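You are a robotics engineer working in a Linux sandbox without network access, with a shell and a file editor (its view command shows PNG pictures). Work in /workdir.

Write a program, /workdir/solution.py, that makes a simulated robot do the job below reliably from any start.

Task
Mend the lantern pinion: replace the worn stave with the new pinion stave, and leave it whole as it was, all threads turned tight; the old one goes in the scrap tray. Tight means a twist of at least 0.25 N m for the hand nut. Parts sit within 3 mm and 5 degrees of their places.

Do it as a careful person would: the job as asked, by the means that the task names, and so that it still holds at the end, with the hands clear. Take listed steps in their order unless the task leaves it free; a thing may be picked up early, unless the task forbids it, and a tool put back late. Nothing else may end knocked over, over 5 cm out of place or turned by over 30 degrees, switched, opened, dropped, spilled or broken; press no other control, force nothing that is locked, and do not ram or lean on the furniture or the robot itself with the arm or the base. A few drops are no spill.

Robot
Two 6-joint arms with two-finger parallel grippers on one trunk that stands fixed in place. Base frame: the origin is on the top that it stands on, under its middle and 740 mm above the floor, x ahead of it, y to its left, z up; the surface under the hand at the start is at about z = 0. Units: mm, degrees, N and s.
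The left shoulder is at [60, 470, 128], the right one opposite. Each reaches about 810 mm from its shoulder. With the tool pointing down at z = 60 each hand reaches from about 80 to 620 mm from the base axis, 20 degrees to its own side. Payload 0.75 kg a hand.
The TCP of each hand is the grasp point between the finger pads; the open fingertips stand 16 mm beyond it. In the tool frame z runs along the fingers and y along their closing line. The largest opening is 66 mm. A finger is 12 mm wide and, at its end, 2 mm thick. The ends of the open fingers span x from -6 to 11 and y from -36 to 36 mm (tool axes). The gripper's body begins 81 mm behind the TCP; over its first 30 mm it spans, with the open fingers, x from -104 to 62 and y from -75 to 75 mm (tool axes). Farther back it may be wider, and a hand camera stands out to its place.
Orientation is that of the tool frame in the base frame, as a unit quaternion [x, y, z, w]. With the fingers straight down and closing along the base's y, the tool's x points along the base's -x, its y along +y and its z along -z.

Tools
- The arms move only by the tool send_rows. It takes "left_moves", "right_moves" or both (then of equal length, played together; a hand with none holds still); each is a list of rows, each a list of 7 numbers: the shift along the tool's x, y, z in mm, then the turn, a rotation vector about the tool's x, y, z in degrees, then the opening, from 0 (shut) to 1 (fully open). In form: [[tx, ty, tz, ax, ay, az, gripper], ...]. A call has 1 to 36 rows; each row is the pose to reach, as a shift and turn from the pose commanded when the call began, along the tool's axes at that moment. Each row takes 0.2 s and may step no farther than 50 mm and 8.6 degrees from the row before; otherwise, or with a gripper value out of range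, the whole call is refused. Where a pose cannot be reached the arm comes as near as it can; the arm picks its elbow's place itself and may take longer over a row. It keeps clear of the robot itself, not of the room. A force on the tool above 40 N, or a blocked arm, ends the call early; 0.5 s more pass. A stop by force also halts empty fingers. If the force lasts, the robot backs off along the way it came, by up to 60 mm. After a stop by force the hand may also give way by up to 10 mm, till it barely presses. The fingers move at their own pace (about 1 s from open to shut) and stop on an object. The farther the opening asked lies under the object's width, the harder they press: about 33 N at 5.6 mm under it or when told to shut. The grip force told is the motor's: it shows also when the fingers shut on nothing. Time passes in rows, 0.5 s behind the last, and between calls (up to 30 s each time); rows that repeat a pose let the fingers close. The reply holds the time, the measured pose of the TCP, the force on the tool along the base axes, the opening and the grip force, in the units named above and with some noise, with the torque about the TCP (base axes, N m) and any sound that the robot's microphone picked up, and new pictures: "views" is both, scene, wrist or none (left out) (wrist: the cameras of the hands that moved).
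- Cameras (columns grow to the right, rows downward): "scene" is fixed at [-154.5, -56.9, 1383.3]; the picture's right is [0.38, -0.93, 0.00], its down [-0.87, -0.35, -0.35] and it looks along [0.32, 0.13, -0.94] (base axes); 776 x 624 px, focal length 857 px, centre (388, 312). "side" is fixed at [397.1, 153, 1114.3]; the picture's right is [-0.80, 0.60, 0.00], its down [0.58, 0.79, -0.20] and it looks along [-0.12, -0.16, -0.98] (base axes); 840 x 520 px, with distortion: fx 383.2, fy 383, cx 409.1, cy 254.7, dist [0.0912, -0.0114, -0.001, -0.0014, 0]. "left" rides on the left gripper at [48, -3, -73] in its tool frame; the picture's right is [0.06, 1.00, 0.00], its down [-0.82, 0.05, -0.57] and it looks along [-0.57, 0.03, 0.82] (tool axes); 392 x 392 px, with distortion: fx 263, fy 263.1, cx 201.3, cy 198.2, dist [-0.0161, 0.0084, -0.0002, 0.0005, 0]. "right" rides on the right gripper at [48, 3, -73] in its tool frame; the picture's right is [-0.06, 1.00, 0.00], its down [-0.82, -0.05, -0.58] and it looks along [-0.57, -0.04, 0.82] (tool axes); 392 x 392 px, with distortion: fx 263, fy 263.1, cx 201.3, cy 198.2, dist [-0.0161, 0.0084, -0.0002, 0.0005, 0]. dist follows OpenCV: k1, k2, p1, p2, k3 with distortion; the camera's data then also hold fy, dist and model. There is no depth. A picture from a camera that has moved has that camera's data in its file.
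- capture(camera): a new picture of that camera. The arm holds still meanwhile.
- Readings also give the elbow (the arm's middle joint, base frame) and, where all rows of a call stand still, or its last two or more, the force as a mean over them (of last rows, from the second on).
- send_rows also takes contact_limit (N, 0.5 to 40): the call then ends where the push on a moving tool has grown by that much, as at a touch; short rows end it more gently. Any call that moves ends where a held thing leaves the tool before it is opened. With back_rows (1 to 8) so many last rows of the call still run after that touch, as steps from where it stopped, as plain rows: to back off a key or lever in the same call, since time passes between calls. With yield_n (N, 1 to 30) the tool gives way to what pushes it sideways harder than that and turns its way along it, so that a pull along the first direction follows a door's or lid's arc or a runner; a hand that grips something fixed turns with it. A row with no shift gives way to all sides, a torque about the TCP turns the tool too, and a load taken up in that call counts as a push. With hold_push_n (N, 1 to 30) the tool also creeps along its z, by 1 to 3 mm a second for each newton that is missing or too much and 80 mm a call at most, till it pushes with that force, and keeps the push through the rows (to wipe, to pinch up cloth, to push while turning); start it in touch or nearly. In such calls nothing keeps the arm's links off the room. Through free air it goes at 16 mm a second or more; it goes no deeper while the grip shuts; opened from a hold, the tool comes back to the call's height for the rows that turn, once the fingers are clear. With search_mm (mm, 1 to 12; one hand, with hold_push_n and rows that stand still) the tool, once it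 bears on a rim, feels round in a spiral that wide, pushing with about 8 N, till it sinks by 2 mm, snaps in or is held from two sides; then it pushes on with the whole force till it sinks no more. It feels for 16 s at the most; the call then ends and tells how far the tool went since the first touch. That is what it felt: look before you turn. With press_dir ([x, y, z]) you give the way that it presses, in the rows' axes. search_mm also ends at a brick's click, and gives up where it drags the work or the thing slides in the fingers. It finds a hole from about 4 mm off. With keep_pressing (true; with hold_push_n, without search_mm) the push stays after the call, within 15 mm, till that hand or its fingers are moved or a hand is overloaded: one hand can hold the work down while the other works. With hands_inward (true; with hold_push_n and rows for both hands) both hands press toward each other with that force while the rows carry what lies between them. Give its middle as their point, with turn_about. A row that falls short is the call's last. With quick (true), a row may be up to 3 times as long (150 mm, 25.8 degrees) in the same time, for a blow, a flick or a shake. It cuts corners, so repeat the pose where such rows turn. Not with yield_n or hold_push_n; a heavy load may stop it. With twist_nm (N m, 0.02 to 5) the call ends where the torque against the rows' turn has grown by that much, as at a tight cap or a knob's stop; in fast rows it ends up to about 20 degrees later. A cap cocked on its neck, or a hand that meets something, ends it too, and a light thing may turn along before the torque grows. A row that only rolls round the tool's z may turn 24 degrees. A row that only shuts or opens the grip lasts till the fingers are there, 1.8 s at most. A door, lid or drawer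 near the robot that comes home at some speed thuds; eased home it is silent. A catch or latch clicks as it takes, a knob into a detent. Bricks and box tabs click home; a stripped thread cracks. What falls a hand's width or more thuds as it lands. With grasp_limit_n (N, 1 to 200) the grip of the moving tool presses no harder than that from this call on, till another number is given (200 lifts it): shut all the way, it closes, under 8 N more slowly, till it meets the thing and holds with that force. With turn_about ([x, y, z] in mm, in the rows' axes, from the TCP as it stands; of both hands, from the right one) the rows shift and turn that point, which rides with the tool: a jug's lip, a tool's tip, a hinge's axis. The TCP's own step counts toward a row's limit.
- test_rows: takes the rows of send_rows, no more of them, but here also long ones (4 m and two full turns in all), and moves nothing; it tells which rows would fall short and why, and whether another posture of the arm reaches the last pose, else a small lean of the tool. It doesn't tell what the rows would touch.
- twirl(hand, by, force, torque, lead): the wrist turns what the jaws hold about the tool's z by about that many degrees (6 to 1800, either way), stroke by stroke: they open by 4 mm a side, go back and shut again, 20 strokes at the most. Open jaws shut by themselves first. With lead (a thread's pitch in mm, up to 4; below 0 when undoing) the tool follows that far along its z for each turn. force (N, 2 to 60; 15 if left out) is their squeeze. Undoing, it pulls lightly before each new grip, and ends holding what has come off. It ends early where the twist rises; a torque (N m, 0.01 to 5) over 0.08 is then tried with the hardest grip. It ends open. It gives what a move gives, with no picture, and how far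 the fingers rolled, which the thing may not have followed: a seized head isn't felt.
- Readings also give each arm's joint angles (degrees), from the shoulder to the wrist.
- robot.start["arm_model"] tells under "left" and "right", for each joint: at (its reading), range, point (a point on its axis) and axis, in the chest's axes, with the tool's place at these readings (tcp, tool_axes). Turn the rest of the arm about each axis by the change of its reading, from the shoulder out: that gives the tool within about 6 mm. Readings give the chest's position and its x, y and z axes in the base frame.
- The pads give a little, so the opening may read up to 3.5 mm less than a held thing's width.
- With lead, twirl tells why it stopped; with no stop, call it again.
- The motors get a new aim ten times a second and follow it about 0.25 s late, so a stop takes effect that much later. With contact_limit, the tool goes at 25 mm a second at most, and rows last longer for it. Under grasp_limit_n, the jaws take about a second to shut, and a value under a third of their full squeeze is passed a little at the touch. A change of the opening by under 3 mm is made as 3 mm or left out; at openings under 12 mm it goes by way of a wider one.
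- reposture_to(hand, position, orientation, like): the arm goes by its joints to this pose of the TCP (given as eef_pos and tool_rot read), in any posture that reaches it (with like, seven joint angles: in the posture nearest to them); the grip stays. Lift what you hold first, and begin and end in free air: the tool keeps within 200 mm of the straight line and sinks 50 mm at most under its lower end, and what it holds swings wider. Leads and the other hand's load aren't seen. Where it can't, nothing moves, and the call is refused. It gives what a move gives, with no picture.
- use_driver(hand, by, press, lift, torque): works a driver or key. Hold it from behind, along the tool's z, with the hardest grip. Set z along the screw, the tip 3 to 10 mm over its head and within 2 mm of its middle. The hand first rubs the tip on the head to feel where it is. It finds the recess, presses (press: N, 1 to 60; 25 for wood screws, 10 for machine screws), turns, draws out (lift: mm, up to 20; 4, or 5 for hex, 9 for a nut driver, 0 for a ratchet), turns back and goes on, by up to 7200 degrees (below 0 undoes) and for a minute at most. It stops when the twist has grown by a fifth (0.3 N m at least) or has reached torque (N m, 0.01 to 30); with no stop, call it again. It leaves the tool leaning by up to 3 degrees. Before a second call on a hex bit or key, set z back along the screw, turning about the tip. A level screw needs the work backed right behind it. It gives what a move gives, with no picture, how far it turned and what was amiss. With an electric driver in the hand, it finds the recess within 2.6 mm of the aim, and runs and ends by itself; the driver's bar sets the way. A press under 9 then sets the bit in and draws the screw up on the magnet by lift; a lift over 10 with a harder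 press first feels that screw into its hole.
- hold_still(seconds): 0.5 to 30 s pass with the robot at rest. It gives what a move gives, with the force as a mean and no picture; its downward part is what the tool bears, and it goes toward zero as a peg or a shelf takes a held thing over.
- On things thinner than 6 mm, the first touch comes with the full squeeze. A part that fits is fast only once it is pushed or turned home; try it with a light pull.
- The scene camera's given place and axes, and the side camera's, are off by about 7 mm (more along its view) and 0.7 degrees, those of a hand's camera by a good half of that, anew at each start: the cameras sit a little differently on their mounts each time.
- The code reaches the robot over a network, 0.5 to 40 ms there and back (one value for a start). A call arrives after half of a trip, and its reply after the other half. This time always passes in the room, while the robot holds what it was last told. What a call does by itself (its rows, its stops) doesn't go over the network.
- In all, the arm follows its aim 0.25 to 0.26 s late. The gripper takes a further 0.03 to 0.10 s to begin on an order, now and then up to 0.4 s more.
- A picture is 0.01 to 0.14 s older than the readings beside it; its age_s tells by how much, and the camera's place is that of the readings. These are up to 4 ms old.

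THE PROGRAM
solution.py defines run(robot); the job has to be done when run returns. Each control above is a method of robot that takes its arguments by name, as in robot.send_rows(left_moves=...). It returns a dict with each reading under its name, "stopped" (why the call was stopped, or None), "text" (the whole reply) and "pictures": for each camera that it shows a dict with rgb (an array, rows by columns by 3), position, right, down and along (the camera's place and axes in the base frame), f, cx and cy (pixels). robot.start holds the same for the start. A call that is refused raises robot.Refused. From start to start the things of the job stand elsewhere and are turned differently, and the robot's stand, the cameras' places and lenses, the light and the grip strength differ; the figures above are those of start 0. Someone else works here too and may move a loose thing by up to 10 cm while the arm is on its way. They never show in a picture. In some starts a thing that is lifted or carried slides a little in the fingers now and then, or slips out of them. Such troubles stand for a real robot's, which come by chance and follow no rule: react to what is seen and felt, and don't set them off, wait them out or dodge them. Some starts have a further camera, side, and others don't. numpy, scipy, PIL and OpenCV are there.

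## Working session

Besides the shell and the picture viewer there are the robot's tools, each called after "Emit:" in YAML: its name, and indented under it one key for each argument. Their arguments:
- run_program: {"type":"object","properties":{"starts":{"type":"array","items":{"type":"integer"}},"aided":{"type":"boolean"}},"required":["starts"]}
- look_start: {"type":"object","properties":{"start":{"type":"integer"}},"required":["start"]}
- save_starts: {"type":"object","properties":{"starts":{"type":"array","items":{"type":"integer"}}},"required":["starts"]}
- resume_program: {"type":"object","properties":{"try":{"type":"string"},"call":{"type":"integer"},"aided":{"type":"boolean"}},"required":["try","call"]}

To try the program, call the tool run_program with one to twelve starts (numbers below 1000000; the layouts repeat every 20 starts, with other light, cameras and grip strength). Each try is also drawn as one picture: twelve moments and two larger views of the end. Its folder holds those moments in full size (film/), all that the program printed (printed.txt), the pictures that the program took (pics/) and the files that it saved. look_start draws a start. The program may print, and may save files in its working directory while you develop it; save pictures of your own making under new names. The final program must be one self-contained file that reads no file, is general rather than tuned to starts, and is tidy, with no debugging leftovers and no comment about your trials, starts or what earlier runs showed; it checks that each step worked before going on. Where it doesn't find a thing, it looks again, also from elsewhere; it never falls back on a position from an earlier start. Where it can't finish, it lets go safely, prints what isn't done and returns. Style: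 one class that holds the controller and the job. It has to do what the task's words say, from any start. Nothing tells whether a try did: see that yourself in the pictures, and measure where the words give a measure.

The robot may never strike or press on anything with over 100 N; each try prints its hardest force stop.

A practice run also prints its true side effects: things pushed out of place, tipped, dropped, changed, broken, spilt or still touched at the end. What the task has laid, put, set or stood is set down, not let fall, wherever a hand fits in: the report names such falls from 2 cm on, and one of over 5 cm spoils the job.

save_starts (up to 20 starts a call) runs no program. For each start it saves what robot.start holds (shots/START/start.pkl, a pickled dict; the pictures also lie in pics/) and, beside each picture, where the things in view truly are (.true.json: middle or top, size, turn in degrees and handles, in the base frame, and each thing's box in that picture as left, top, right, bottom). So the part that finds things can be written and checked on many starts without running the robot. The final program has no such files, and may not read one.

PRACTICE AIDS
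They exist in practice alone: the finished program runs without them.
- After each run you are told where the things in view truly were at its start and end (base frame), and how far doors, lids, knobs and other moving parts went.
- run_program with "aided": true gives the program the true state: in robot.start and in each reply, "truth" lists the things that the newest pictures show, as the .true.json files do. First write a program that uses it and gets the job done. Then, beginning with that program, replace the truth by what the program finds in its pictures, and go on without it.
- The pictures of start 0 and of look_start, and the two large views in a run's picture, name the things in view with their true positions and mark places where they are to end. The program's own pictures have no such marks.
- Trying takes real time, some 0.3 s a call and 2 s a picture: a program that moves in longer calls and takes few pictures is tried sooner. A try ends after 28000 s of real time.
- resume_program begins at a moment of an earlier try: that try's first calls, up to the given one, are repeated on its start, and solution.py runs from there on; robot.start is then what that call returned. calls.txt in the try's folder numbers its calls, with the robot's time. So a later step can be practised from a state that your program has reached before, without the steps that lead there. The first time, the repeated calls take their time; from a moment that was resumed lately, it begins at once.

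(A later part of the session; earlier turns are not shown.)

```bash
cd /workdir && cat src/a_geo.py src/b_vis.py
```

```text
from types import SimpleNamespace as Record

import cv2
import numpy as np
from scipy.sparse.csgraph import dijkstra
from scipy.spatial.transform import Rotation

cv2.setNumThreads(1)

UP = np.array([0.0, 0.0, 1.0])
NONE = np.zeros(3)
Trouble = RuntimeError


# ---------------------------------------------------------------- poses (4 x 4, mm)

def unit(v):
    v = np.asarray(v, float)
    return v / (np.linalg.norm(v, axis=-1, keepdims=True) + 1e-12)


def skew(v):
    return np.array([[0, -v[2], v[1]], [v[2], 0, -v[0]], [-v[1], v[0], 0.0]])


def turn(rotvec):
    return cv2.Rodrigues(np.asarray(rotvec, float))[0]


def rotvec(R):
    return Rotation.from_matrix(R).as_rotvec()


def pose(p=NONE, R=None):
    T = np.eye(4)
    T[:3, 3] = p
    if R is not None:
        T[:3, :3] = R
    return T


def upright(x, y, z, yaw=0.0):
    return pose([x, y, z], turn(UP * yaw))


def inv(T):
    return pose(-T[:3, :3].T @ T[:3, 3], T[:3, :3].T)


def apply(T, points):
    return np.asarray(points, float) @ T[:3, :3].T + T[:3, 3]


def step(d):
    """The pose for a shift and a rotation vector."""
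    return pose(d[:3], turn(d[3:]))


def gap(A, B):
    """Shift and rotation vector that lead from A to B, in A's axes."""
    D = inv(A) @ B
    return np.r_[D[:3, 3], rotvec(D[:3, :3])]


def adjoint(T):
    R = T[:3, :3]
    return np.block([[R, skew(T[:3, 3]) @ R], [np.zeros((3, 3)), R]])


def yaw_of(T):
    return np.arctan2(T[1, 0], T[0, 0])


def axis_yaw(T):
    """The way in which a pose's z leans."""
    return np.arctan2(T[1, 2], T[0, 2])


def tilt_of(T):
    """Degrees between a pose's z and the vertical."""
    return np.degrees(np.arccos(min(1.0, abs(T[2, 2]))))


def wrap(angle, period=2 * np.pi):
    return (angle + period / 2) % period - period / 2


def spread(mm, degrees):
    """Standard deviations of a pose as a 6 x 6 factor; each argument is one number or three."""
    return np.diag(np.r_[np.ones(3) * mm, np.radians(np.ones(3) * degrees)])
# ---------------------------------------------------------------- shapes

# How the colour changes across an edge, from outside to inside.
DARK = np.array([-0.6, -0.4, 0.0])
LIGHT = -DARK
WARM = np.array([1.0, -0.6, -0.4])
RED = np.array([1.0, -1.0, 0.0])
AMBER = np.array([1.0, 0.0, -1.0])
ANY = NONE


def edge(points, tangents, key, radius=0.0, front=NONE, back=NONE):
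    """Rows of edge points: place, tangent (the inside lies to its left), radius of rounding, colour
    key, a face that must be turned to the camera and one that must be turned away."""
    rows = np.zeros((len(points), 16))
    rows[:, 0:3], rows[:, 3:6], rows[:, 6] = points, unit(tangents), radius
    rows[:, 7:10], rows[:, 10:13], rows[:, 13:16] = key, front, back
    return rows


def line(a, b, n, key, **more):
    a, b = np.asarray(a, float), np.asarray(b, float)
    return edge(a + np.outer((np.arange(n) + 0.5) / n, b - a), b - a, key, **more)


def spokes(n, start=0.5):
    a = (np.arange(n) + start) * 2 * np.pi / n
    return np.c_[np.cos(a), np.sin(a), np.zeros(n)]


def ring(centre, r, n, key, side=0, face=UP, **more):
    """A level circle; side 1 keeps the half whose wall is seen and -1 the other half."""
    out = spokes(n)
    return edge(np.asarray(centre) + r * out, np.cross(face, out), key, front=face, back=-side * out, **more)


def foot(centre, r, n, key, face=UP, **more):
    """The far end of a round wall, where the wall is seen."""
    out = spokes(n)
    return edge(np.asarray(centre) + r * out, np.cross(face, out), key, front=out, back=-face, **more)


def sides(z0, z1, r, n, key, **more):
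    """The outline of an upright cylinder."""
    return np.vstack([line(UP * z0, UP * z1, n, key, radius=r, **more), line(UP * z1, UP * z0, n, key, radius=r, **more)])


def corner(points, along, lower, upper, key):
    """The edge between two faces with these normals: an outline where only one is seen, else a crease."""
    return np.vstack([edge(points, along, key, front=upper, back=lower), edge(points, -along, key, front=lower, back=upper),
                      edge(points, along, ANY, front=upper, back=-lower)])


def lathe(profile, n, key):
    """The circular edges at the inner points of a profile, which lists radius and height from the foot up."""
    out, profile = spokes(n), np.array(profile, float)
    normals = [out * rise - UP * spread for spread, rise in unit(np.diff(profile, axis=0))]
    return np.vstack([corner(r * out + UP * z, np.cross(UP, out), normals[k], normals[k + 1], key)
                      for k, (r, z) in enumerate(profile[1:-1])])


def block(x, y, hx, hy, z0, z1, pitch, key, radius=0.0, crease=None, feet=True):
    """The outline of a box with rounded edges, and the creases of its top."""
    corners = np.array([[1, -1], [1, 1], [-1, 1], [-1, -1], [1, -1]]) * [hx - radius, hy - radius] + [x, y]
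    top, low, rows = UP * (z1 - radius), UP * (z0 + radius), []
    for a, b in zip(corners, corners[1:]):
        along = unit(np.r_[b - a, 0])
        out = np.cross(along, UP)
        a, b = np.r_[a, 0] + 2 * along, np.r_[b, 0] - 2 * along
        n = max(2, round(np.linalg.norm(b - a) / pitch))
        rows.append(line(a + top, b + top, n, key, radius=radius, front=UP, back=out))
        if feet:
            rows.append(line(a + low, b + low, n, key, radius=radius, front=out))
        if crease is not None:
            rows.append(line(a + top, b + top, n, crease, front=UP, back=-out))
    return np.vstack(rows)


def cylinder(z0, z1, r):
    return np.eye(4), z0, z1, r, None


def box(x, y, z0, z1, hx, hy):
    return pose([x, y, 0]), z0, z1, hx, hy


def shape(edges=(), solids=()):
    return Record(edges=np.vstack([np.zeros((0, 16)), *edges]), solids=list(solids))


def placed(thing, T, edges=True):
    """The shape as it stands at T; without its edges it only hides other things."""
    rows = thing.edges.copy() if edges else thing.edges[:0].copy()
    rows[:, 0:3] = apply(T, rows[:, 0:3])
    for k in (3, 10, 13):
        rows[:, k:k + 3] = rows[:, k:k + 3] @ T[:3, :3].T
    return shape([rows], [(T @ solid[0], *solid[1:]) for solid in thing.solids])


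def joined(things):
    return shape([thing.edges for thing in things], [solid for thing in things for solid in thing.solids])


def outline(thing, eye):
    """The edge points as they lie for a camera at eye, and which of them face it."""
    e = thing.edges
    d = e[:, 0:3] - eye
    across = d - np.sum(d * e[:, 3:6], 1, keepdims=True) * e[:, 3:6]
    s = np.minimum(e[:, 6:7] / np.linalg.norm(across, axis=1, keepdims=True), 1)
    points = e[:, 0:3] + e[:, 6:7] * (unit(np.cross(d, e[:, 3:6])) * np.sqrt(1 - s * s) - s * unit(across))
    return points, (np.sum(d * e[:, 10:13], 1) <= 0) & (np.sum(d * e[:, 13:16], 1) >= 0)


def hidden(solids, eye, points, grow):
    """Which points lie behind the solids, grown by so much, for a camera at eye."""
    behind = np.zeros(len(points), bool)
    for T, z0, z1, a, b in solids:
        o, d = (eye - T[:3, 3]) @ T[:3, :3], (points - eye) @ T[:3, :3]
        d = np.where(np.abs(d) < 1e-9, 1e-9, d)
        ends = (np.array([z0 - grow, z1 + grow]) - o[2]) / d[:, 2:3]
        first, last = np.maximum(ends.min(1), 0), np.minimum(ends.max(1), 1)
        if b is None:
            A, B = np.sum(d[:, :2] ** 2, 1), d[:, :2] @ o[:2]
            root = np.sqrt(np.maximum(B * B - A * (o[:2] @ o[:2] - (a + grow) ** 2), 0))
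            first, last = np.maximum(first, (-B - root) / A), np.minimum(last, (-B + root) / A)
        else:
            for k, half in enumerate((a + grow, b + grow)):
                ends = (np.array([-half, half]) - o[k]) / d[:, k:k + 1]
                first, last = np.maximum(first, ends.min(1)), np.minimum(last, ends.max(1))
        behind |= first < last
    return behind


def distances(solid, points):
    T, z0, z1, a, b = solid
    p = (points - T[:3, 3]) @ T[:3, :3]
    level = np.hypot(p[:, :1], p[:, 1:2]) - a if b is None else np.abs(p[:, :2]) - [a, b]
    d = np.hstack([level, np.maximum(z0 - p[:, 2:], p[:, 2:] - z1)])
    return np.linalg.norm(np.maximum(d, 0), axis=1) + np.minimum(d.max(1), 0)


def clearance(solids, points, most=40.0):
    """The least distance of the points from the solids, up to most; below 0 if one lies inside."""
    for solid in solids:
        if distances(solid, points[::23]).min() < most + 60:
            most = min(most, distances(solid, points).min())
    return most


def girth(thing):
    return max(solid[3] for solid in thing.solids)


def skin(thing):
    """Points all over a round shape."""
    return np.vstack([apply(T, r * spokes(6 + int(r) // 2) + UP * z)
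                      for T, z0, z1, r, _ in thing.solids for z in np.linspace(z0, z1, 2 + int(z1 - z0) // 12)])


# ---------------------------------------------------------------- pictures

def picture(data):
    rgb = np.asarray(data["rgb"])
    axes = np.array([data["right"], data["down"], data["along"]], float).T
    return Record(rgb=rgb, image=cv2.GaussianBlur(rgb.astype(np.float32), (0, 0), 0.7),
                  size=np.array(rgb.shape[1::-1]), f=np.array([data["f"], data.get("fy", data["f"])], float),
                  centre=np.array([data["cx"], data["cy"]], float) - 0.5,
                  dist=np.array(data.get("dist", np.zeros(5)), float),
                  eye=pose(data["position"], Rotation.from_matrix(axes).as_matrix()),
                  blind=np.zeros(rgb.shape[:2], np.uint8), solids=[], slopes={})


def project(pic, points):
    """Pixels of points that are given in the camera's frame."""
    xy = points[..., :2] / np.maximum(points[..., 2:], 1.0)
    k1, k2, p1, p2, k3 = pic.dist
    x, y = xy[..., 0], xy[..., 1]
    r2 = np.minimum(x * x + y * y, 3.0)
    g = 1 + r2 * (k1 + r2 * (k2 + r2 * k3))
    bent = np.stack([x * g + 2 * p1 * x * y + p2 * (r2 + 2 * x * x),
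                     y * g + p1 * (r2 + 2 * y * y) + 2 * p2 * x * y], -1)
    return bent * pic.f + pic.centre


def spot(pic, pixels, z):
    """Where the rays through these pixels come down to the height z."""
    K = np.array([[pic.f[0], 0, pic.centre[0]], [0, pic.f[1], pic.centre[1]], [0, 0, 1]])
    xy = cv2.undistortPoints(np.asarray(pixels, float).reshape(-1, 1, 2), K, pic.dist).reshape(-1, 2)
    rays = np.c_[xy, np.ones(len(xy))] @ pic.eye[:3, :3].T
    return pic.eye[:3, 3] + rays * (z - pic.eye[2, 3]) / np.minimum(rays[:, 2:], -1e-3)


def shows(pic, pixels, margin=3):
    at = np.round(pixels).astype(int)
    inside = ((at >= margin) & (at < pic.size - margin)).all(-1)
    at = np.clip(at, 0, pic.size - 1)
    return inside & (pic.blind[at[..., 1], at[..., 0]] == 0)


def sample(pic, pixels):
    pixels = np.asarray(pixels, np.float32)
    out = cv2.remap(pic.image, pixels.reshape(len(pixels), -1, 2), None, cv2.INTER_LINEAR,
                    borderMode=cv2.BORDER_REPLICATE)
    return out.reshape(pixels.shape[:-1] + (3,))


def lay(pic, thing, T, others=(), clip=True):
    """The edge points in sight of a shape at T: their numbers, places in the shape, pixels and outward
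    normals. others are solids, in the same frame as T, that may stand in the way."""
    view = inv(pic.eye) @ T
    eye = inv(view)[:3, 3]
    points, ok = outline(thing, eye)
    ahead = apply(view, points)
    pixels = project(pic, ahead)
    ok &= ahead[:, 2] > 15
    if clip:
        ok &= shows(pic, pixels)
    index = np.flatnonzero(ok)
    index = index[~hidden(thing.solids, eye, points[index], -0.8)]
    index = index[~hidden([*others, *pic.solids], pic.eye[:3, 3], apply(T, points[index]), -0.4)]
    along = unit(project(pic, ahead[index] + 0.1 * thing.edges[index, 3:6] @ view[:3, :3].T) - pixels[index])
    return index, points[index], pixels[index], np.c_[-along[:, 1], along[:, 0]]


def crossings(pic, pixels, normals, keys, reach):
    """Up to three edges along each normal: how far out they lie and how strong they are."""
    offsets = np.arange(-reach - 1.5, reach + 1.51, 0.5)
    along = np.c_[normals[:, 1], -normals[:, 0]]
    grid = pixels[:, None] + offsets[None, :, None] * normals[:, None]
    colour = sum(sample(pic, grid + s * along[:, None]) for s in (-1, 0, 1)) / 3
    change = (colour[:, :-4] - colour[:, 4:]) / 2
    keyed = np.einsum("nkc,nc->nk", change, keys)
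    slope = np.where(keys.any(1)[:, None], keyed, np.linalg.norm(change, axis=2) / 1.7)
    left, mid, right = slope[:, :-2], slope[:, 1:-1], slope[:, 2:]
    level = 0.03 * colour[:, 3:-3].max(2) + 1.0
    strength = np.where((mid > left) & (mid >= right), mid / level, 0)
    place = offsets[3:-3] + 0.25 * (left - right) / np.minimum(left - 2 * mid + right, -1e-6)
    best = np.argsort(-strength, 1)[:, :3]
    return np.take_along_axis(place, best, 1), np.take_along_axis(strength, best, 1)


def matches(pic, thing, T, others, reach):
    """A shape's edge points in a picture, each with the picture's edges near it."""
    index, points, pixels, normals = lay(pic, thing, T, others)
    if len(index) < 4:
        return None
    places, strengths = crossings(pic, pixels, normals, thing.edges[index, 7:10], reach)
    return Record(pic=pic, index=index, points=points, pixels=pixels, normals=normals, places=places,
                  trust=np.where(strengths > 0.6, strengths / (strengths + 1.5), 0))


def misfit(match, T, width):
    """How many pixels each point lies from its likeliest edge, its weight, and how it moves with the pose."""
    view = inv(match.pic.eye) @ T
    ahead = apply(view, match.points)
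    miss = match.places - np.sum((project(match.pic, ahead) - match.pixels) * match.normals, 1)[:, None]
    weight = match.trust / (1 + (miss / width) ** 2) ** 2
    pick = np.arange(len(miss)), weight.argmax(1)
    n = match.normals * match.pic.f / ahead[:, 2:]
    push = np.c_[n, -np.sum(n * ahead[:, :2], 1) / ahead[:, 2]] @ view[:3, :3]
    return miss[pick], weight[pick], np.c_[push, np.cross(match.points, push)]


def fit(pics, thing, T, doubt, others=(), reaches=(5, 3, 2), start=None):
    """Moves a shape from T (or from start, near it) onto the pictures' edges, within the doubt, a 6 x k
    factor in its own axes. Tells its pose, what the edges say of that pose, and how many agree."""
    moved = np.zeros(doubt.shape[1]) if start is None else start
    here = T @ step(doubt @ moved)
    for reach in reaches:
        found = [match for match in (matches(pic, thing, here, others, reach) for pic in pics) if match]
        if not found:
            return Record(T=T, info=np.zeros((6, 6)), pull=np.zeros(6), seen=0, good=0, share=0.0, moved=0 * moved, start=T)
        for width in (0.8 * reach, 0.5 * reach, 0.4 * reach):
            miss, weight, J = map(np.concatenate, zip(*[misfit(match, here, width) for match in found]))
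            weight = weight / (0.35 * reach) ** 2
            info, pull = J.T @ (J * weight[:, None]), J.T @ (miss * weight)
            change = np.linalg.solve(doubt.T @ info @ doubt + np.eye(len(moved)), doubt.T @ pull - moved)
            moved = moved + change
            here = T @ step(doubt @ moved)
            pull = pull - info @ doubt @ change
    good = (np.abs(miss) < 1.0) & (weight > 0)
    return Record(T=here, info=info, pull=pull, seen=len(good), good=int(good.sum()), share=good.mean(), moved=moved,
                  start=T, matches=found, agree=good)


def agreement(pic, pixels, normals, keys, blur):
    """For edge points (one row for each trial), how well each lies on an edge of its kind: 0 to 1."""
    if blur not in pic.slopes:
        soft = cv2.GaussianBlur(pic.image, (0, 0), blur)
        level = (0.03 * soft.max(2, keepdims=True) + 1.0) / (0.6 + 0.5 * blur)
        pic.slopes[blur] = np.concatenate([cv2.Sobel(soft, -1, 1, 0, ksize=1) / 2 / level,
                                           cv2.Sobel(soft, -1, 0, 1, ksize=1) / 2 / level], 2)
    at = np.clip(np.round(pixels).astype(int), 0, pic.size - 1)
    g = pic.slopes[blur][at[..., 1], at[..., 0]]
    nx, ny = normals[..., 0:1].astype(np.float32), normals[..., 1:2].astype(np.float32)
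    across, along = -(g[..., :3] * nx + g[..., 3:] * ny), g[..., :3] * ny - g[..., 3:] * nx
    keyed, keys = keys.any(1), keys.astype(np.float32)
    a = np.where(keyed, np.sum(across * keys, -1), np.linalg.norm(across, axis=-1) / 1.7)
    b = np.where(keyed, np.abs(np.sum(along * keys, -1)), np.linalg.norm(along, axis=-1) / 1.7)
    a = np.maximum(a - b, 0)
    return a / (a + 1.5) * shows(pic, pixels)


def settle(pic, points, pixels, T, doubt):
    """How far along the doubt a shape has to go from T to bring these points to these pixels."""
    view, moved = inv(pic.eye) @ T, np.zeros(doubt.shape[1])
    for _ in range(3):
        here = project(pic, apply(view @ step(doubt @ moved), points))
        J = np.stack([(project(pic, apply(view @ step(doubt @ (moved + 0.01 * e)), points)) - here).ravel() * 100
                      for e in np.eye(len(moved))], 1)
        weight = 2.0 / len(points)
        moved += np.linalg.solve(weight * J.T @ J + np.eye(len(moved)), weight * J.T @ (pixels - here).ravel() - moved)
    return moved


def search(pic, thing, T, doubt, reach, others=(), keep=4, rolls=(0,), scales=(1,)):
    """Like fit, but first tries the shape up to reach pixels away from where T puts it."""
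    index, points, pixels, normals = lay(pic, thing, T, others, clip=False)
    near = (np.abs(pixels - pic.centre) < pic.centre + reach).all(1)
    chosen = np.flatnonzero(near)[::max(1, int(near.sum()) // 160)]
    if len(chosen) < 6:
        return fit([pic], thing, T, doubt, others)
    points, pixels, normals = points[chosen], pixels[chosen], normals[chosen]
    keys, middle = thing.edges[index[chosen], 7:10], pixels.mean(0)
    span = np.arange(-reach, reach + 1, 3.0)
    shifts = np.stack(np.meshgrid(span, span), -1).reshape(-1, 1, 2)
    trials = []
    for roll in rolls:
        R = turn(UP * np.radians(roll))[:2, :2]
        for scale in scales:
            moved = (pixels - middle) @ R.T * scale + middle + shifts
            score = agreement(pic, moved, normals @ R.T, keys, 1.8).sum(1)
            grid = score.reshape(len(span), -1).astype(np.float32)
            peaks = np.flatnonzero(grid >= cv2.dilate(grid, np.ones((3, 3))))
            trials += [(score[k], moved[k]) for k in peaks[np.argsort(-score[peaks])[:keep]]]
    trials.sort(key=lambda trial: -trial[0])
    fits = [fit([pic], thing, T, doubt, others, start=settle(pic, points, goal, T, doubt)) for _, goal in trials[:keep]]
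    return max(fits + [fit([pic], thing, T, doubt, others)], key=lambda found: found.good)


def scores(pic, thing, poses, blur=1.8, most=90):
    """How well the picture's edges bear out a shape at each of many poses."""
    e = thing.edges[::max(1, len(thing.edges) // most)]
    total = []
    for views in np.array_split(inv(pic.eye) @ poses, 1 + len(poses) // 1500):
        R = views[:, :3, :3].transpose(0, 2, 1).astype(np.float32)
        d, along, front, back = (e[:, k:k + 3].astype(np.float32) @ R for k in (0, 3, 10, 13))
        d += views[:, None, :3, 3]
        facing = (np.sum(d * front, 2) <= 0) & (np.sum(d * back, 2) >= 0) & (d[..., 2] > 15)
        if e[:, 6].any():
            d += e[:, 6:7] * unit(np.cross(d, along))
        pixels = project(pic, d)
        ahead = unit(project(pic, d + 0.1 * along) - pixels)
        agree = agreement(pic, pixels, ahead[..., ::-1] * [-1, 1], e[:, 7:10], blur)
        total.append(np.sum((agree - 0.12 * shows(pic, pixels)) * facing, 1))
    return np.concatenate(total)


def peaks(score, poses, keep, apart):
    """The best of the poses, no two of them nearer to each other than apart."""
    marks, score, best = poses[:, :3, 3:] + poses[:, :3, :3] * 25, score.copy(), []
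    while len(best) < keep and np.isfinite(score.max()):
        best.append(score.argmax())
        score[np.abs(marks - marks[best[-1]]).max((1, 2)) < apart] = -np.inf
    return poses[best]


def merit(found):
    return found.good - 0.5 * (found.seen - found.good)


def credit(found):
    """How far a fit to one picture is to be believed when the thing might be anywhere: 0 to 1. Edges of
    all slants have to agree, and points that crowd together count as one."""
    if not found.seen:
        return 0.0
    pixels, normals = found.matches[0].pixels, found.matches[0].normals
    weight = 1 / np.sum(np.linalg.norm(pixels - pixels[:, None], axis=2) < 2, 1)
    slant = (np.arctan2(normals[:, 1], normals[:, 0]) % np.pi * 4 / np.pi).astype(int)
    seen, good = np.bincount(slant, weight), np.bincount(slant, weight * found.agree)
    return good.sum() / (seen.sum() + 4) * min(1.0, 0.4 + np.min((good + 1) / (seen + 1)))


def hunt(pics, thing, poses, doubt, others=(), keep=5, apart=2.0, blur=1.8, rank=merit):
    """Fits a shape from the most promising of many poses; tells the best fit."""
    score = sum(scores(pic, thing, poses, blur) for pic in pics)
    return max((fit(pics, thing, T, doubt, others) for T in peaks(score, poses, keep, apart)), key=rank)


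def tinted(pic, thing, poses, key, least):
    """Those of the poses at which the picture's colour inside a round shape leans at least so far toward the key."""
    _, z0, z1, r, _ = max(thing.solids, key=lambda solid: solid[3] * (solid[2] - solid[1]))
    points = np.vstack([0.6 * r * spokes(5) + UP * (z0 + z1) / 2, np.outer([0.8 * z0 + 0.2 * z1, 0.2 * z0 + 0.8 * z1], UP)])
    views = inv(pic.eye) @ poses
    at = np.clip(project(pic, points @ views[:, :3, :3].transpose(0, 2, 1) + views[:, None, :3, 3]), 0, pic.size - 1).astype(int)
    return poses[np.median(np.log(pic.image[at[..., 1], at[..., 0]] + 10) @ key, 1) > least]


def poses_of(*spans):
    """Poses for all combinations of shifts along x, y, z and turns about them, in degrees."""
    rows = lattice(*spans)
    poses = np.tile(np.eye(4), (len(rows), 1, 1))
    poses[:, :3, 3], poses[:, :3, :3] = rows[:, :3], Rotation.from_rotvec(rows[:, 3:], degrees=True).as_matrix()
    return poses


def products(A, B):
    return (A[:, None] @ B[None]).reshape(-1, 4, 4)


def lattice(*spans):
    """All combinations of the values in the spans, one in each row."""
    return np.stack(np.meshgrid(*[np.atleast_1d(np.asarray(span, float)) for span in spans]), -1).reshape(-1, len(spans))


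def around(reach, pitch):
    return np.arange(-(reach // pitch), reach // pitch + 1) * pitch
```

```bash
cd /workdir && cat src/c_parts.py src/d_arm.py
```

```text
# ---------------------------------------------------------------- the things (each about its own foot)

BOARD_TOP = 12.0
SHAFT_TOP = 206.0
TENON_TOP = 147.0
THREAD_TOP = 187.0
PITCH = 1.75
TRAY_FLOOR = 4.0
SOCKETS = 41.0 * spokes(6) + UP * 61.0
HOLDER_HOLES = np.array([[10.0, -205.1, BOARD_TOP], [10.0, -255.1, BOARD_TOP]]
                        + [[100.0, -280.4 + 50.1 * k, BOARD_TOP] for k in range(-2, 3)])


def lobes(low, high):
    """The edges of the hand nut's six lobes."""
    out = spokes(60)
    wave = np.cos(6 * np.arctan2(out[:, 1], out[:, 0]))
    points = out * (17.9 + 1.7 * wave + 0.3 * wave ** 2)[:, None]
    along = unit(np.roll(points, -1, 0) - np.roll(points, 1, 0))
    wall = np.cross(along, UP)
    rows = [corner(points + UP * low, along, -UP, wall, ANY), corner(points + UP * high, along, wall, UP, ANY)]
    for tip in spokes(6, 0):
        for sense in (1, -1):
            past = 0.7 * sense * np.cross(UP, tip)
            ends = 16 * tip + np.outer([low + 1, high - 1][::sense], UP)
            rows.append(line(*ends, 3, ANY, radius=3.9, front=tip - past, back=tip + past))
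    return np.vstack(rows)


def stave_shape(waist, key):
    heights = np.linspace(16, 70, 16)
    radii = np.interp(np.abs(heights - 43), [0, 19], [waist, 8.45])
    return shape(
        [*[sides(z - 2, z + 2, r, 1, key) for z, r in zip(heights, radii)], sides(3, 12, 6, 3, key), sides(74, 83, 6, 3, key),
         foot(UP * 13, 8.45, 14, key), ring(UP * 73, 8.45, 14, key, side=-1), ring(UP * 73, 8.45, 14, ANY, side=1),
         ring(UP * 86, 4, 10, key, side=-1), foot(UP * 86, 4, 10, key, face=-UP), foot(NONE, 4, 10, key)],
        [cylinder(2, 84, min(waist, 6)), cylinder(13, 73, waist), cylinder(13, 25, 8.5), cylinder(61, 73, 8.5)])


STAND = shape(
    [block(0, 0, 75, 85, BOARD_TOP, 47.9, 6, WARM, radius=4.3),
     *[ring([58.05 * a, 68.05 * b, 49.1], 5.6, 12, DARK) for a in (-1, 1) for b in (-1, 1)],
     ring(UP * 72.5, 57.6, 64, LIGHT, side=1), foot(UP * 61, 57.8, 64, DARK),
     *[ring([x, y, 74], 6.15, 14, DARK) for x, y, _ in SOCKETS],
     sides(80, 160, 8, 10, ANY), sides(170, 203, 5.7, 8, ANY)],
    [box(0, 0, BOARD_TOP, 47, 74.5, 84.5), cylinder(46, 60, 48), cylinder(60, 74, 57.5), cylinder(74, 165, 8),
     cylinder(165, SHAFT_TOP, 6)])
BOARD = shape(
    [block(10, -230.1, 16.9, 42.1, BOARD_TOP, 23.7, 8, WARM, crease=LIGHT, feet=False),
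     block(100, -280.4, 17.1, 117.2, BOARD_TOP, 23.7, 10, WARM, crease=LIGHT, feet=False),
     *[ring([x, y, 23.7], 6.2, 10, DARK) for x, y, _ in HOLDER_HOLES],
     block(54.3, 0, 174, 468, 0, BOARD_TOP, 20, -WARM, feet=False)],
    [box(10, -230.1, BOARD_TOP, 23.7, 16.9, 42.1), box(100, -280.4, BOARD_TOP, 23.7, 17.1, 117.2)])
DISC = shape(
    [ring(UP * 15.3, 57.8, 80, LIGHT, side=1), ring(UP * 16, 57.9, 80, WARM, side=-1),
     foot(UP * 1.2, 57.8, 48, DARK), foot(UP * 14.6, 57.8, 48, DARK, face=-UP),
     ring(UP * 1.2, 57.8, 48, LIGHT, side=1, face=-UP),
     *[ring([x, y, 16], 6.15, 14, DARK) for x, y, _ in SOCKETS],
     *[ring([x, y, 0], 6.15, 10, DARK, face=-UP) for x, y, _ in SOCKETS],
     foot(UP * 16.1, 18.85, 32, DARK), sides(18, 32, 18.85, 4, DARK),
     ring(UP * 33.9, 18.85, 32, ANY), ring(UP * 33.9, 8.4, 20, DARK)],
    [cylinder(0, 16, 58), cylinder(16, 34, 19)])
WASHER = shape(
    [ring(UP * 8, 22, 48, ANY), foot(NONE, 22, 40, ANY), ring(UP * 8, 6.5, 16, ANY),
     ring(NONE, 22, 48, ANY, face=-UP), foot(UP * 8, 22, 40, ANY, face=-UP), sides(1, 7, 22, 3, ANY)],
    [cylinder(0, 8, 22)])
NUT = shape(
    [lobes(4.7, 17.7), lathe([(0, 0), (12, 0), (20, 4.7)], 24, ANY), sides(1, 4, 12, 2, ANY),
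     foot(UP * 4.7, 12, 24, ANY, face=-UP), ring(UP * 17.6, 6.3, 16, ANY), ring(NONE, 6.3, 16, DARK, face=-UP)],
    [cylinder(0, 4.5, 12), cylinder(4.5, 18, 16.5)])
CAP = shape(
    [lathe([(0, 0), (11, 0), (11, 16), (7, 20), (0, 20)], 24, RED), sides(1, 15, 11, 6, RED),
     ring(NONE, 6.6, 16, DARK, face=-UP)],
    [cylinder(0, 16, 11), cylinder(16, 20, 7)])
STAVE, WORN_STAVE = stave_shape(8.45, ANY), stave_shape(5.0, DARK)
TRAY = shape(
    [*[line([a * 53.5, b * 66, 32], [a * 53.5, 0, 32], 10, ANY) for a in (-1, 1) for b in (-1, 1)],
     *[line([a * 46, b * 73.5, 32], [0, b * 73.5, 32], 7, ANY) for a in (-1, 1) for b in (-1, 1)],
     block(0, 0, 50.5, 70.5, 0, 5, 10, ANY, crease=ANY, feet=False)],
    [*[box(a * 53.5, 0, 0, 31, 1.5, 75) for a in (-1, 1)], *[box(0, b * 73.5, 0, 31, 55, 1.5) for b in (-1, 1)],
     box(0, 0, 0, TRAY_FLOOR, 55, 75)])
# What the hands keep clear of besides: the table and the robot's mast; an arm's foot; the board itself and
# whatever stands behind it.
TABLE = [box(0, 0, -50, -4, 2000, 2000), cylinder(0, 95, 58), box(-90, 0, 0, 900, 118, 30)]
FOOT = shape([], [cylinder(0, 22, 108), cylinder(0, 190, 62)])
BENCH = shape([], [box(54.3, 0, 0, BOARD_TOP - 4, 174, 468), box(492, 0, 0, 330, 200, 600)])


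def fingers(width):
    """The fingers' edges as the hand's camera sees them, in the tool's frame."""
    rows = []
    for side in (1, -1):
        for a, b, n in (([-1.4, 0, 16], [7.4, 0, 16], 6), ([-18.4, 4.6, -30], [-2.3, 0.1, 14.6], 24),
                        ([8.3, 2.5, 14.6], [15.4, 17.6, -20], 20)):
            a, b = (np.array([a, b]) + [0, width / 2, 0]) * [1, side, 1]
            rows.append(line(b, a, n, DARK) if side > 0 else line(a, b, n, DARK))
    return shape(rows)


# The gripper's body as boxes from corner to corner: rail, camera, mount, motor and wrist.
BODY = np.array([[[-39, -78, -107], [30, 78, -70]], [[30, -17, -95], [64, 17, -69]], [[-118, -28, -140], [-39, 28, -90]],
                 [[-44, -30, -175], [24, 30, -107]], [[-45, -45, -230], [45, 45, -175]]])


def hand_points(width):
    """Points all over the gripper at this opening, in the tool's frame."""
    points = []
    for back in (0, 4, 8, 13, 18, 24, 30, 38, 46, 54, 62, 70, 78):
        xs = np.linspace(-2 - 0.37 * back, 8 + min(0.3 * back, 22), 3 + back // 12)
        ys = width / 2 + np.linspace(0.05 * back, 2.5 + 0.44 * back, 2 + back // 20)
        points += [[x, side * y, 16 - back] for x in xs for y in ys for side in (1, -1)]
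    for low, high in BODY:
        grid = lattice(*[np.linspace(a, b, 2 + (b - a) // 14) for a, b in zip(low, high)])
        points += list(grid[((grid == low) | (grid == high)).any(1)])
    return np.array(points, float)


def hand_shape(width):
    """The gripper as solids, in the tool's frame."""
    solids = [box(*(low + high)[:2] / 2, low[2], high[2], *(high - low)[:2] / 2) for low, high in BODY]
    for near, far in ((0, 8), (8, 18), (18, 32), (32, 52), (52, 70), (70, 86)):
        solids += [box(3 - 0.05 * far, side * (width / 2 + 1.25 + 0.22 * far), 16 - far, 16 - near, 5 + 0.32 * far, 1.25 + 0.22 * far)
                   for side in (1, -1)]
    return shape([], solids)


# For each kind of part: its shape and height; the heights of its foot in the pinion and where it first
# meets the pinion; the height over its foot at which it is gripped, its width in the fingers and how wide
# they open for it; after how many degrees it looks the same (0 if round); the hand's turns against it at
# which the grip is square; the tilts at which it can come to rest; and a tint that it has at least.
KINDS = {
    "cap": Record(shape=CAP, height=20, seat=196, mouth=SHAFT_TOP, grip=11, width=20.5, opening=44, period=0,
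                  squares=np.arange(22.5, 360, 45), tilts=(0, 90, 135, 180), tint=(RED, 0.6)),
    "nut": Record(shape=NUT, height=18, seat=176, mouth=SHAFT_TOP, grip=11, width=34, opening=56, period=60,
                  squares=np.arange(0, 360, 60), tilts=(0, 90, 180), tint=(AMBER, 0.25)),
    "washer": Record(shape=WASHER, height=8, seat=168, mouth=SHAFT_TOP, grip=8.5, width=40, opening=64, period=0,
                     squares=np.arange(22.5, 360, 45), tilts=(0, 90), tint=(-AMBER, -0.7)),
    "disc": Record(shape=DISC, height=34, seat=134, mouth=SHAFT_TOP, grip=26, width=34.6, opening=58, period=60,
                   squares=np.arange(22.5, 360, 45), tilts=(0,), tint=(AMBER, 0.25)),
    "stave": Record(shape=STAVE, height=86, seat=61, mouth=74, grip=66, width=16, opening=29, period=0,
                    squares=np.arange(0, 360, 10), tilts=(0, 90), tint=(AMBER, 0.25)),
    "tray": Record(shape=TRAY, height=32, period=180, tilts=(0,), tint=(ANY, -1)),
}
STACK = ("cap", "nut", "washer", "disc")
PINION = joined([STAND, *[placed(KINDS[kind].shape, pose(UP * KINDS[kind].seat), kind != "nut") for kind in STACK],
                 *[placed(STAVE, pose(socket)) for socket in SOCKETS]])
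# What of the pinion looks the same however it is turned.
ROUND = shape([ring(UP * 149.5, 57.8, 40, LIGHT, side=1), ring(UP * 150, 57.9, 40, WARM, side=-1), foot(UP * 135, 57.8, 32, DARK),
               ring(UP * 176, 22, 20, ANY), placed(CAP, pose(UP * KINDS["cap"].seat)).edges[::2]])


def find_pinion(pic, doubt):
    """Where the whole pinion stands on its board, by a picture whose camera is off by the doubt (a factor
    in its own axes): the pose and its level variance, or None."""
    whole = joined([PINION, BOARD])
    places = poses_of(np.arange(120, 640, 5), around(540, 5), 0, 0, 0, 0)
    places = places[shows(pic, project(pic, apply(inv(pic.eye), places[:, :3, 3] + UP * 150)), 10)]
    if not len(places):
        return None
    places = peaks(scores(pic, ROUND, places, 2.0), places, 6, 25.0)
    poses = products(places, poses_of(around(4, 4), around(4, 4), 0, 0, 0, np.arange(0, 360, 4)))
    best = None
    for T in peaks(scores(pic, whole, poses, 2.5, 200), poses, 8, 5.0):
        loose = np.c_[spread(50, 10)[:, [0, 1, 5]], adjoint(inv(T) @ pic.eye) @ doubt]
        found = fit([pic], whole, T, loose, reaches=(7, 5, 3, 2))
        if best is None or merit(found) > merit(best):
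            best, place = found, T @ step(loose[:, :3] @ found.moved[:3])
            variance = 2500 * np.trace(np.linalg.inv(loose.T @ found.info @ loose + np.eye(9))[:2, :2])
    return (place, variance) if best.good > 150 and best.share > 0.45 else None


def new_part(name, kind, T, mounted=False, landmark=False):
    return Record(name=name, kind=kind, T=T, mounted=mounted, landmark=landmark, in_hand=None, last=None,
                  **vars(KINDS[kind]))


def grounded(part, R):
    """The pose with the turn R in which a part rests on the level z = 0, its middle over the origin."""
    T = pose(NONE, R)
    return pose(-np.r_[middle_of(part, T)[:2], extent(part, T)[0]], R)


def rests(part):
    """For each way in which a part can lie on a level surface, its poses about a point in all turns that differ."""
    ways = []
    for tilt in part.tilts:
        period = (180 if part.kind in ("stave", "washer") else 360) if tilt % 180 else part.period or 1
        rest = grounded(part, turn([0, np.radians(tilt), 0]) @ turn(UP * np.radians(part.period / 2)))
        ways.append(poses_of(0, 0, 0, 0, 0, np.arange(0, period, 6 if period == 180 else 12)) @ rest)
    return ways


def overturned(part):
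    return pose(UP * part.height, turn([np.pi, 0, 0]))


def extent(part, T):
    """The heights of the lowest and the highest point of a part at T."""
    heights = apply(T, skin(part.shape))[:, 2]
    return heights.min(), heights.max()


def middle_of(part, T):
    return apply(T, UP * part.height / 2)
# ---------------------------------------------------------------- an arm's geometry

JOINTS = [0, 1, 3, 4, 5, 6]
FULL_OPENING = 66.0
FOREARM = 35.0
PAD = np.array([3.0, 0.0, 10.0])
# What is unknown of an arm: joint offsets, joint sag, place of its foot, seat of its camera.
ARM_DOUBT = np.r_[np.radians([2, 1.2, 1.2, 3.5, 3.5, 3.5] + [0.5] * 6), 15, 15, 3, [4.5] * 3, np.radians([0.4] * 3)]
ARM_REST = np.r_[0.4, 0.4, 0.5, np.radians([0.1] * 3)]
SIGHT_FLOOR = np.r_[0.15, 0.15, 0.2, np.radians([0.08] * 3)]


def reading(reply, hand):
    return pose(reply[hand + "_eef_pos"], Rotation.from_quat(reply[hand + "_tool_rot"]).as_matrix())


def new_arm(start, hand):
    told = start["arm_model"][hand]
    chest = pose(start["chest position"], Rotation.from_matrix(np.array(start["chest axes"]).T).as_matrix())
    mount = inv(reading(start, hand)) @ picture(start["pictures"][hand]).eye
    return Record(hand=hand, at=np.radians(told["at"])[JOINTS], range=np.radians(told["range"])[JOINTS],
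                  points=apply(chest, np.array(told["point"])[JOINTS]),
                  axes=unit(np.array(told["axis"])[JOINTS]) @ chest[:3, :3].T,
                  tool=chest @ pose(told["tcp"], Rotation.from_matrix(np.array(told["tool_axes"]).T).as_matrix()),
                  mount=mount, errors=np.zeros(len(ARM_DOUBT)), errors_cov=np.diag(ARM_DOUBT ** 2),
                  sights=[], finger_sights=[], weights=np.zeros((0, 6)), held=None,
                  command=reading(start, hand), opening=FULL_OPENING)


def chain(arm, q):
    """The tool's pose at joint angles q, and the joints' points and axes."""
    T, points, axes = np.eye(4), np.zeros((6, 3)), np.zeros((6, 3))
    for j in range(6):
        points[j], axes[j] = apply(T, arm.points[j]), T[:3, :3] @ arm.axes[j]
        R = turn(arm.axes[j] * (q[j] - arm.at[j]))
        T = T @ pose(arm.points[j] - R @ arm.points[j], R)
    return T @ arm.tool, points, axes


def jacobian(T, points, axes):
    """Shift and turn of the tool, in its own axes, for a turn of each joint."""
    return np.vstack([(np.cross(axes, T[:3, 3] - points) @ T[:3, :3]).T, (axes @ T[:3, :3]).T])


def model(arm, q):
    """The tool's pose at the read angles q with the errors known so far, and how it changes with them."""
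    T, points, axes = chain(arm, q)
    ends = np.vstack([points, T[:3, 3]])
    weight = np.array([axes[j] @ np.cross(UP, ends[j + 1:].mean(0) - points[j]) for j in range(6)]) / 300
    T, points, axes = chain(arm, q + arm.errors[:6] + arm.errors[6:12] * weight)
    J = jacobian(T, points, axes)
    T[:3, 3] += arm.errors[12:15]
    return T, np.c_[J, J * weight, np.vstack([T[:3, :3].T, np.zeros((3, 3))]), np.zeros((6, 6))]


def camera_seat(arm):
    return arm.mount @ step(arm.errors[15:])


def likeness(arm, q, when=-1):
    """How near the posture q, at the time of the sight number when, is to each sight: 0 to 1."""
    apart = (np.array([sight.q for sight in arm.sights]).reshape(-1, 6) - q) / np.radians([20, 20, 35, 25, 35, 70])
    d = np.sqrt(3) * np.linalg.norm(apart, axis=1)
    order = np.arange(len(d))
    return (1 + d) * np.exp(-d) * (0.6 + 0.4 * 0.6 ** np.abs(order - order[when:][:1]))


def true_pose(arm, q):
    return model(arm, q)[0] @ step(likeness(arm, q) @ arm.weights)


def camera_doubt(arm, q):
    """A 6 x 6 factor of what is unknown of the camera's pose at q, in the tool's axes."""
    J = model(arm, q)[1]
    J[:, 15:] = adjoint(camera_seat(arm))
    return np.linalg.cholesky(J @ arm.errors_cov @ J.T + np.diag((1.5 * ARM_REST) ** 2))


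def calibrate(arm):
    """Finds the arm's errors from all sights; what is left over is kept for postures near each sight."""
    n = len(arm.sights)
    near = np.array([likeness(arm, sight.q, k) for k, sight in enumerate(arm.sights)]).reshape(n, n)
    for _ in range(3 if n < 4 else 1):
        seat = camera_seat(arm)
        across = adjoint(seat)
        info, pull = np.diag(ARM_DOUBT ** -2.0), -arm.errors / ARM_DOUBT ** 2
        for sight in arm.finger_sights:
            sure = np.linalg.inv(sight.cov)
            info[15:, 15:] += across.T @ sure @ across
            pull[15:] += across.T @ sure @ gap(np.eye(4), sight.eye @ inv(seat))
        J, miss = np.zeros((6 * n, len(ARM_DOUBT))), np.zeros(6 * n)
        noise = np.kron(near, np.diag(ARM_REST ** 2))
        for k, sight in enumerate(arm.sights):
            rows = slice(6 * k, 6 * k + 6)
            T, J[rows] = model(arm, sight.q)
            J[rows, 15:], miss[rows] = across, gap(T, sight.eye @ inv(seat))
            noise[rows, rows] += sight.cov
        solved = np.linalg.solve(noise, np.c_[J, miss]) if n else np.zeros((0, len(ARM_DOUBT) + 1))
        arm.errors_cov = np.linalg.inv(info + J.T @ solved[:, :-1])
        change = arm.errors_cov @ (pull + J.T @ solved[:, -1])
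        arm.errors = arm.errors + change
        arm.weights = (solved[:, -1] - solved[:, :-1] @ change).reshape(n, 6) * ARM_REST ** 2


def sight_of(found, T, tool, eye, q):
    """What a fit of a shape that truly stands at T tells of the camera's pose; tool and eye are as they
    were taken to be."""
    into = adjoint(inv(found.T) @ tool)
    loose = np.diag(np.r_[[20.0] * 3, np.radians([8.0] * 3)] ** -2)
    cov = np.linalg.inv(into.T @ found.info @ into + loose)
    rest = tool @ step(-cov @ into.T @ found.pull) @ inv(tool)
    return Record(q=q, eye=T @ inv(found.T) @ rest @ eye, cov=2 * cov + np.diag(SIGHT_FLOOR ** 2))


def angles_for(arm, goal, q, truly=True):
    """Joint angles near q that bring the tool to goal (truly, or as read), or None if there are none."""
    q = np.array(q)
    weigh = np.r_[1, 1, 1, 200, 200, 200]
    for _ in range(40):
        if truly:
            T, J = model(arm, q)
            T, J = T @ step(likeness(arm, q) @ arm.weights), J[:, :6]
        else:
            T, points, axes = chain(arm, q)
            J = jacobian(T, points, axes)
        miss, J = gap(T, goal) * weigh, J * weigh[:, None]
        if np.abs(miss).max() < 0.02:
            return q
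        change = np.linalg.solve(J.T @ J + 25 * np.eye(6), J.T @ miss)
        q = np.clip(q + change * min(1, 0.5 / np.abs(change).max()), *arm.range.T)
    return None


def read_angles(arm, reply):
    """The joint angles of a reply, sharpened by its pose of the tool."""
    q = np.radians(reply[arm.hand + "_joint angles"])[JOINTS]
    T, points, axes = chain(arm, q)
    weigh = np.r_[[1 / 0.1] * 3, [1 / 0.001] * 3]
    J = jacobian(T, points, axes) * weigh[:, None]
    return q + np.linalg.solve(J.T @ J + np.eye(6) / np.radians(0.06) ** 2, J.T @ (gap(T, reading(reply, arm.hand)) * weigh))


def blind_fingers(pic, tool, width):
    """Marks what the fingers hide of a hand's picture."""
    view = inv(pic.eye) @ tool
    finger = [[-2.4, -0.6, 16.8], [8.8, -0.6, 16.8], [8.8, 2.6, 16.8], [21, 29, -43], [21, 5, -43], [-31, 7, -62], [-31, 40, -62]]
    slide = [[20, 14, -27], [20, 70, -27], [26, 70, -40], [26, 14, -40], [-31, 70, -62], [-31, 14, -62]]
    for side in (1, -1):
        for corners in (finger, slide):
            pixels = project(pic, apply(view, (np.array(corners) + [0, width / 2, 0]) * [1, side, 1]))
            cv2.fillConvexPoly(pic.blind, cv2.convexHull(np.round(pixels).astype(np.int32)), 1)


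def tool_at(point, yaw, lean=0.0):
    """The tool with the middle of its pads at a point, its camera looking toward yaw, its tip leaning that way."""
    return pose(point, turn(UP * yaw) @ turn([0, np.pi - lean, 0])) @ pose(-PAD)


def heading(arm, point):
    return np.arctan2(point[1] - arm.points[0, 1], point[0] - arm.points[0, 0])


def raised(T, by):
    return pose(UP * by) @ T


def posture(arm, goal):
    """The plain posture, elbow up, for a true pose of the tool, or None if it is out of reach."""
    T, points, axes = chain(arm, np.zeros(6))
    upper, fore = points[2] - points[1], np.linalg.norm(points[4] - points[2])
    wrist = apply(goal, -UP * np.linalg.norm(T[:3, 3] - points[4])) - points[1]
    a, slant = np.linalg.norm(upper), np.arctan2(upper[0], upper[2])
    cosine = (wrist @ wrist - a * a - fore * fore) / (2 * a * fore)
    if cosine > 1.05:
        return None
    bend = np.arccos(np.clip(cosine, -0.99, 0.99))
    reach = np.arctan2(np.hypot(*wrist[:2]), wrist[2]) - np.arctan2(fore * np.sin(bend), a + fore * np.cos(bend))
    q = np.r_[np.arctan2(wrist[1], wrist[0]) * np.sign(axes[0, 2]), reach - slant, bend + slant, 0, 0, 0]
    rest = chain(arm, q)[0][:3, :3].T @ goal[:3, :3]
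    q[3:] = np.arctan2(rest[1, 2], rest[0, 2]), np.arccos(np.clip(rest[2, 2], -1, 1)), np.arctan2(rest[2, 1], -rest[2, 0])
    q[[3, 5]] *= np.sign(axes[[3, 5], 2])
    return angles_for(arm, goal, np.clip(q, *arm.range.T))


def ease(arm, goal):
    """How many degrees the joints keep from their limits at a pose, the elbow from being straight."""
    q = posture(arm, goal)
    if q is None:
        return -1.0
    return np.degrees(min((q - arm.range[:, 0]).min(), (arm.range[:, 1] - q).min(), q[2] - np.radians(14), q[4] - np.radians(15)))


def forearm_room(arm, q, solids):
    """How far the forearm keeps from the solids, up to 25 mm."""
    points = chain(arm, q)[1]
    return clearance(solids, np.linspace(points[2], points[4], 100), 25.0 + FOREARM) - FOREARM


def perch(arm, yaw):
    """A high pose near the arm's own foot."""
    return tool_at(arm.points[0] * [1, 1, 0] + [290 * np.cos(yaw), 290 * np.sin(yaw), 320], yaw, np.radians(10))


def facing(tool):
    """The yaw that tool_at was given."""
    return np.arctan2(-tool[0, 1], tool[1, 1])


def lean_of(tool):
    return np.degrees(np.arctan2(-tool[2, 0], -tool[2, 2]))
```

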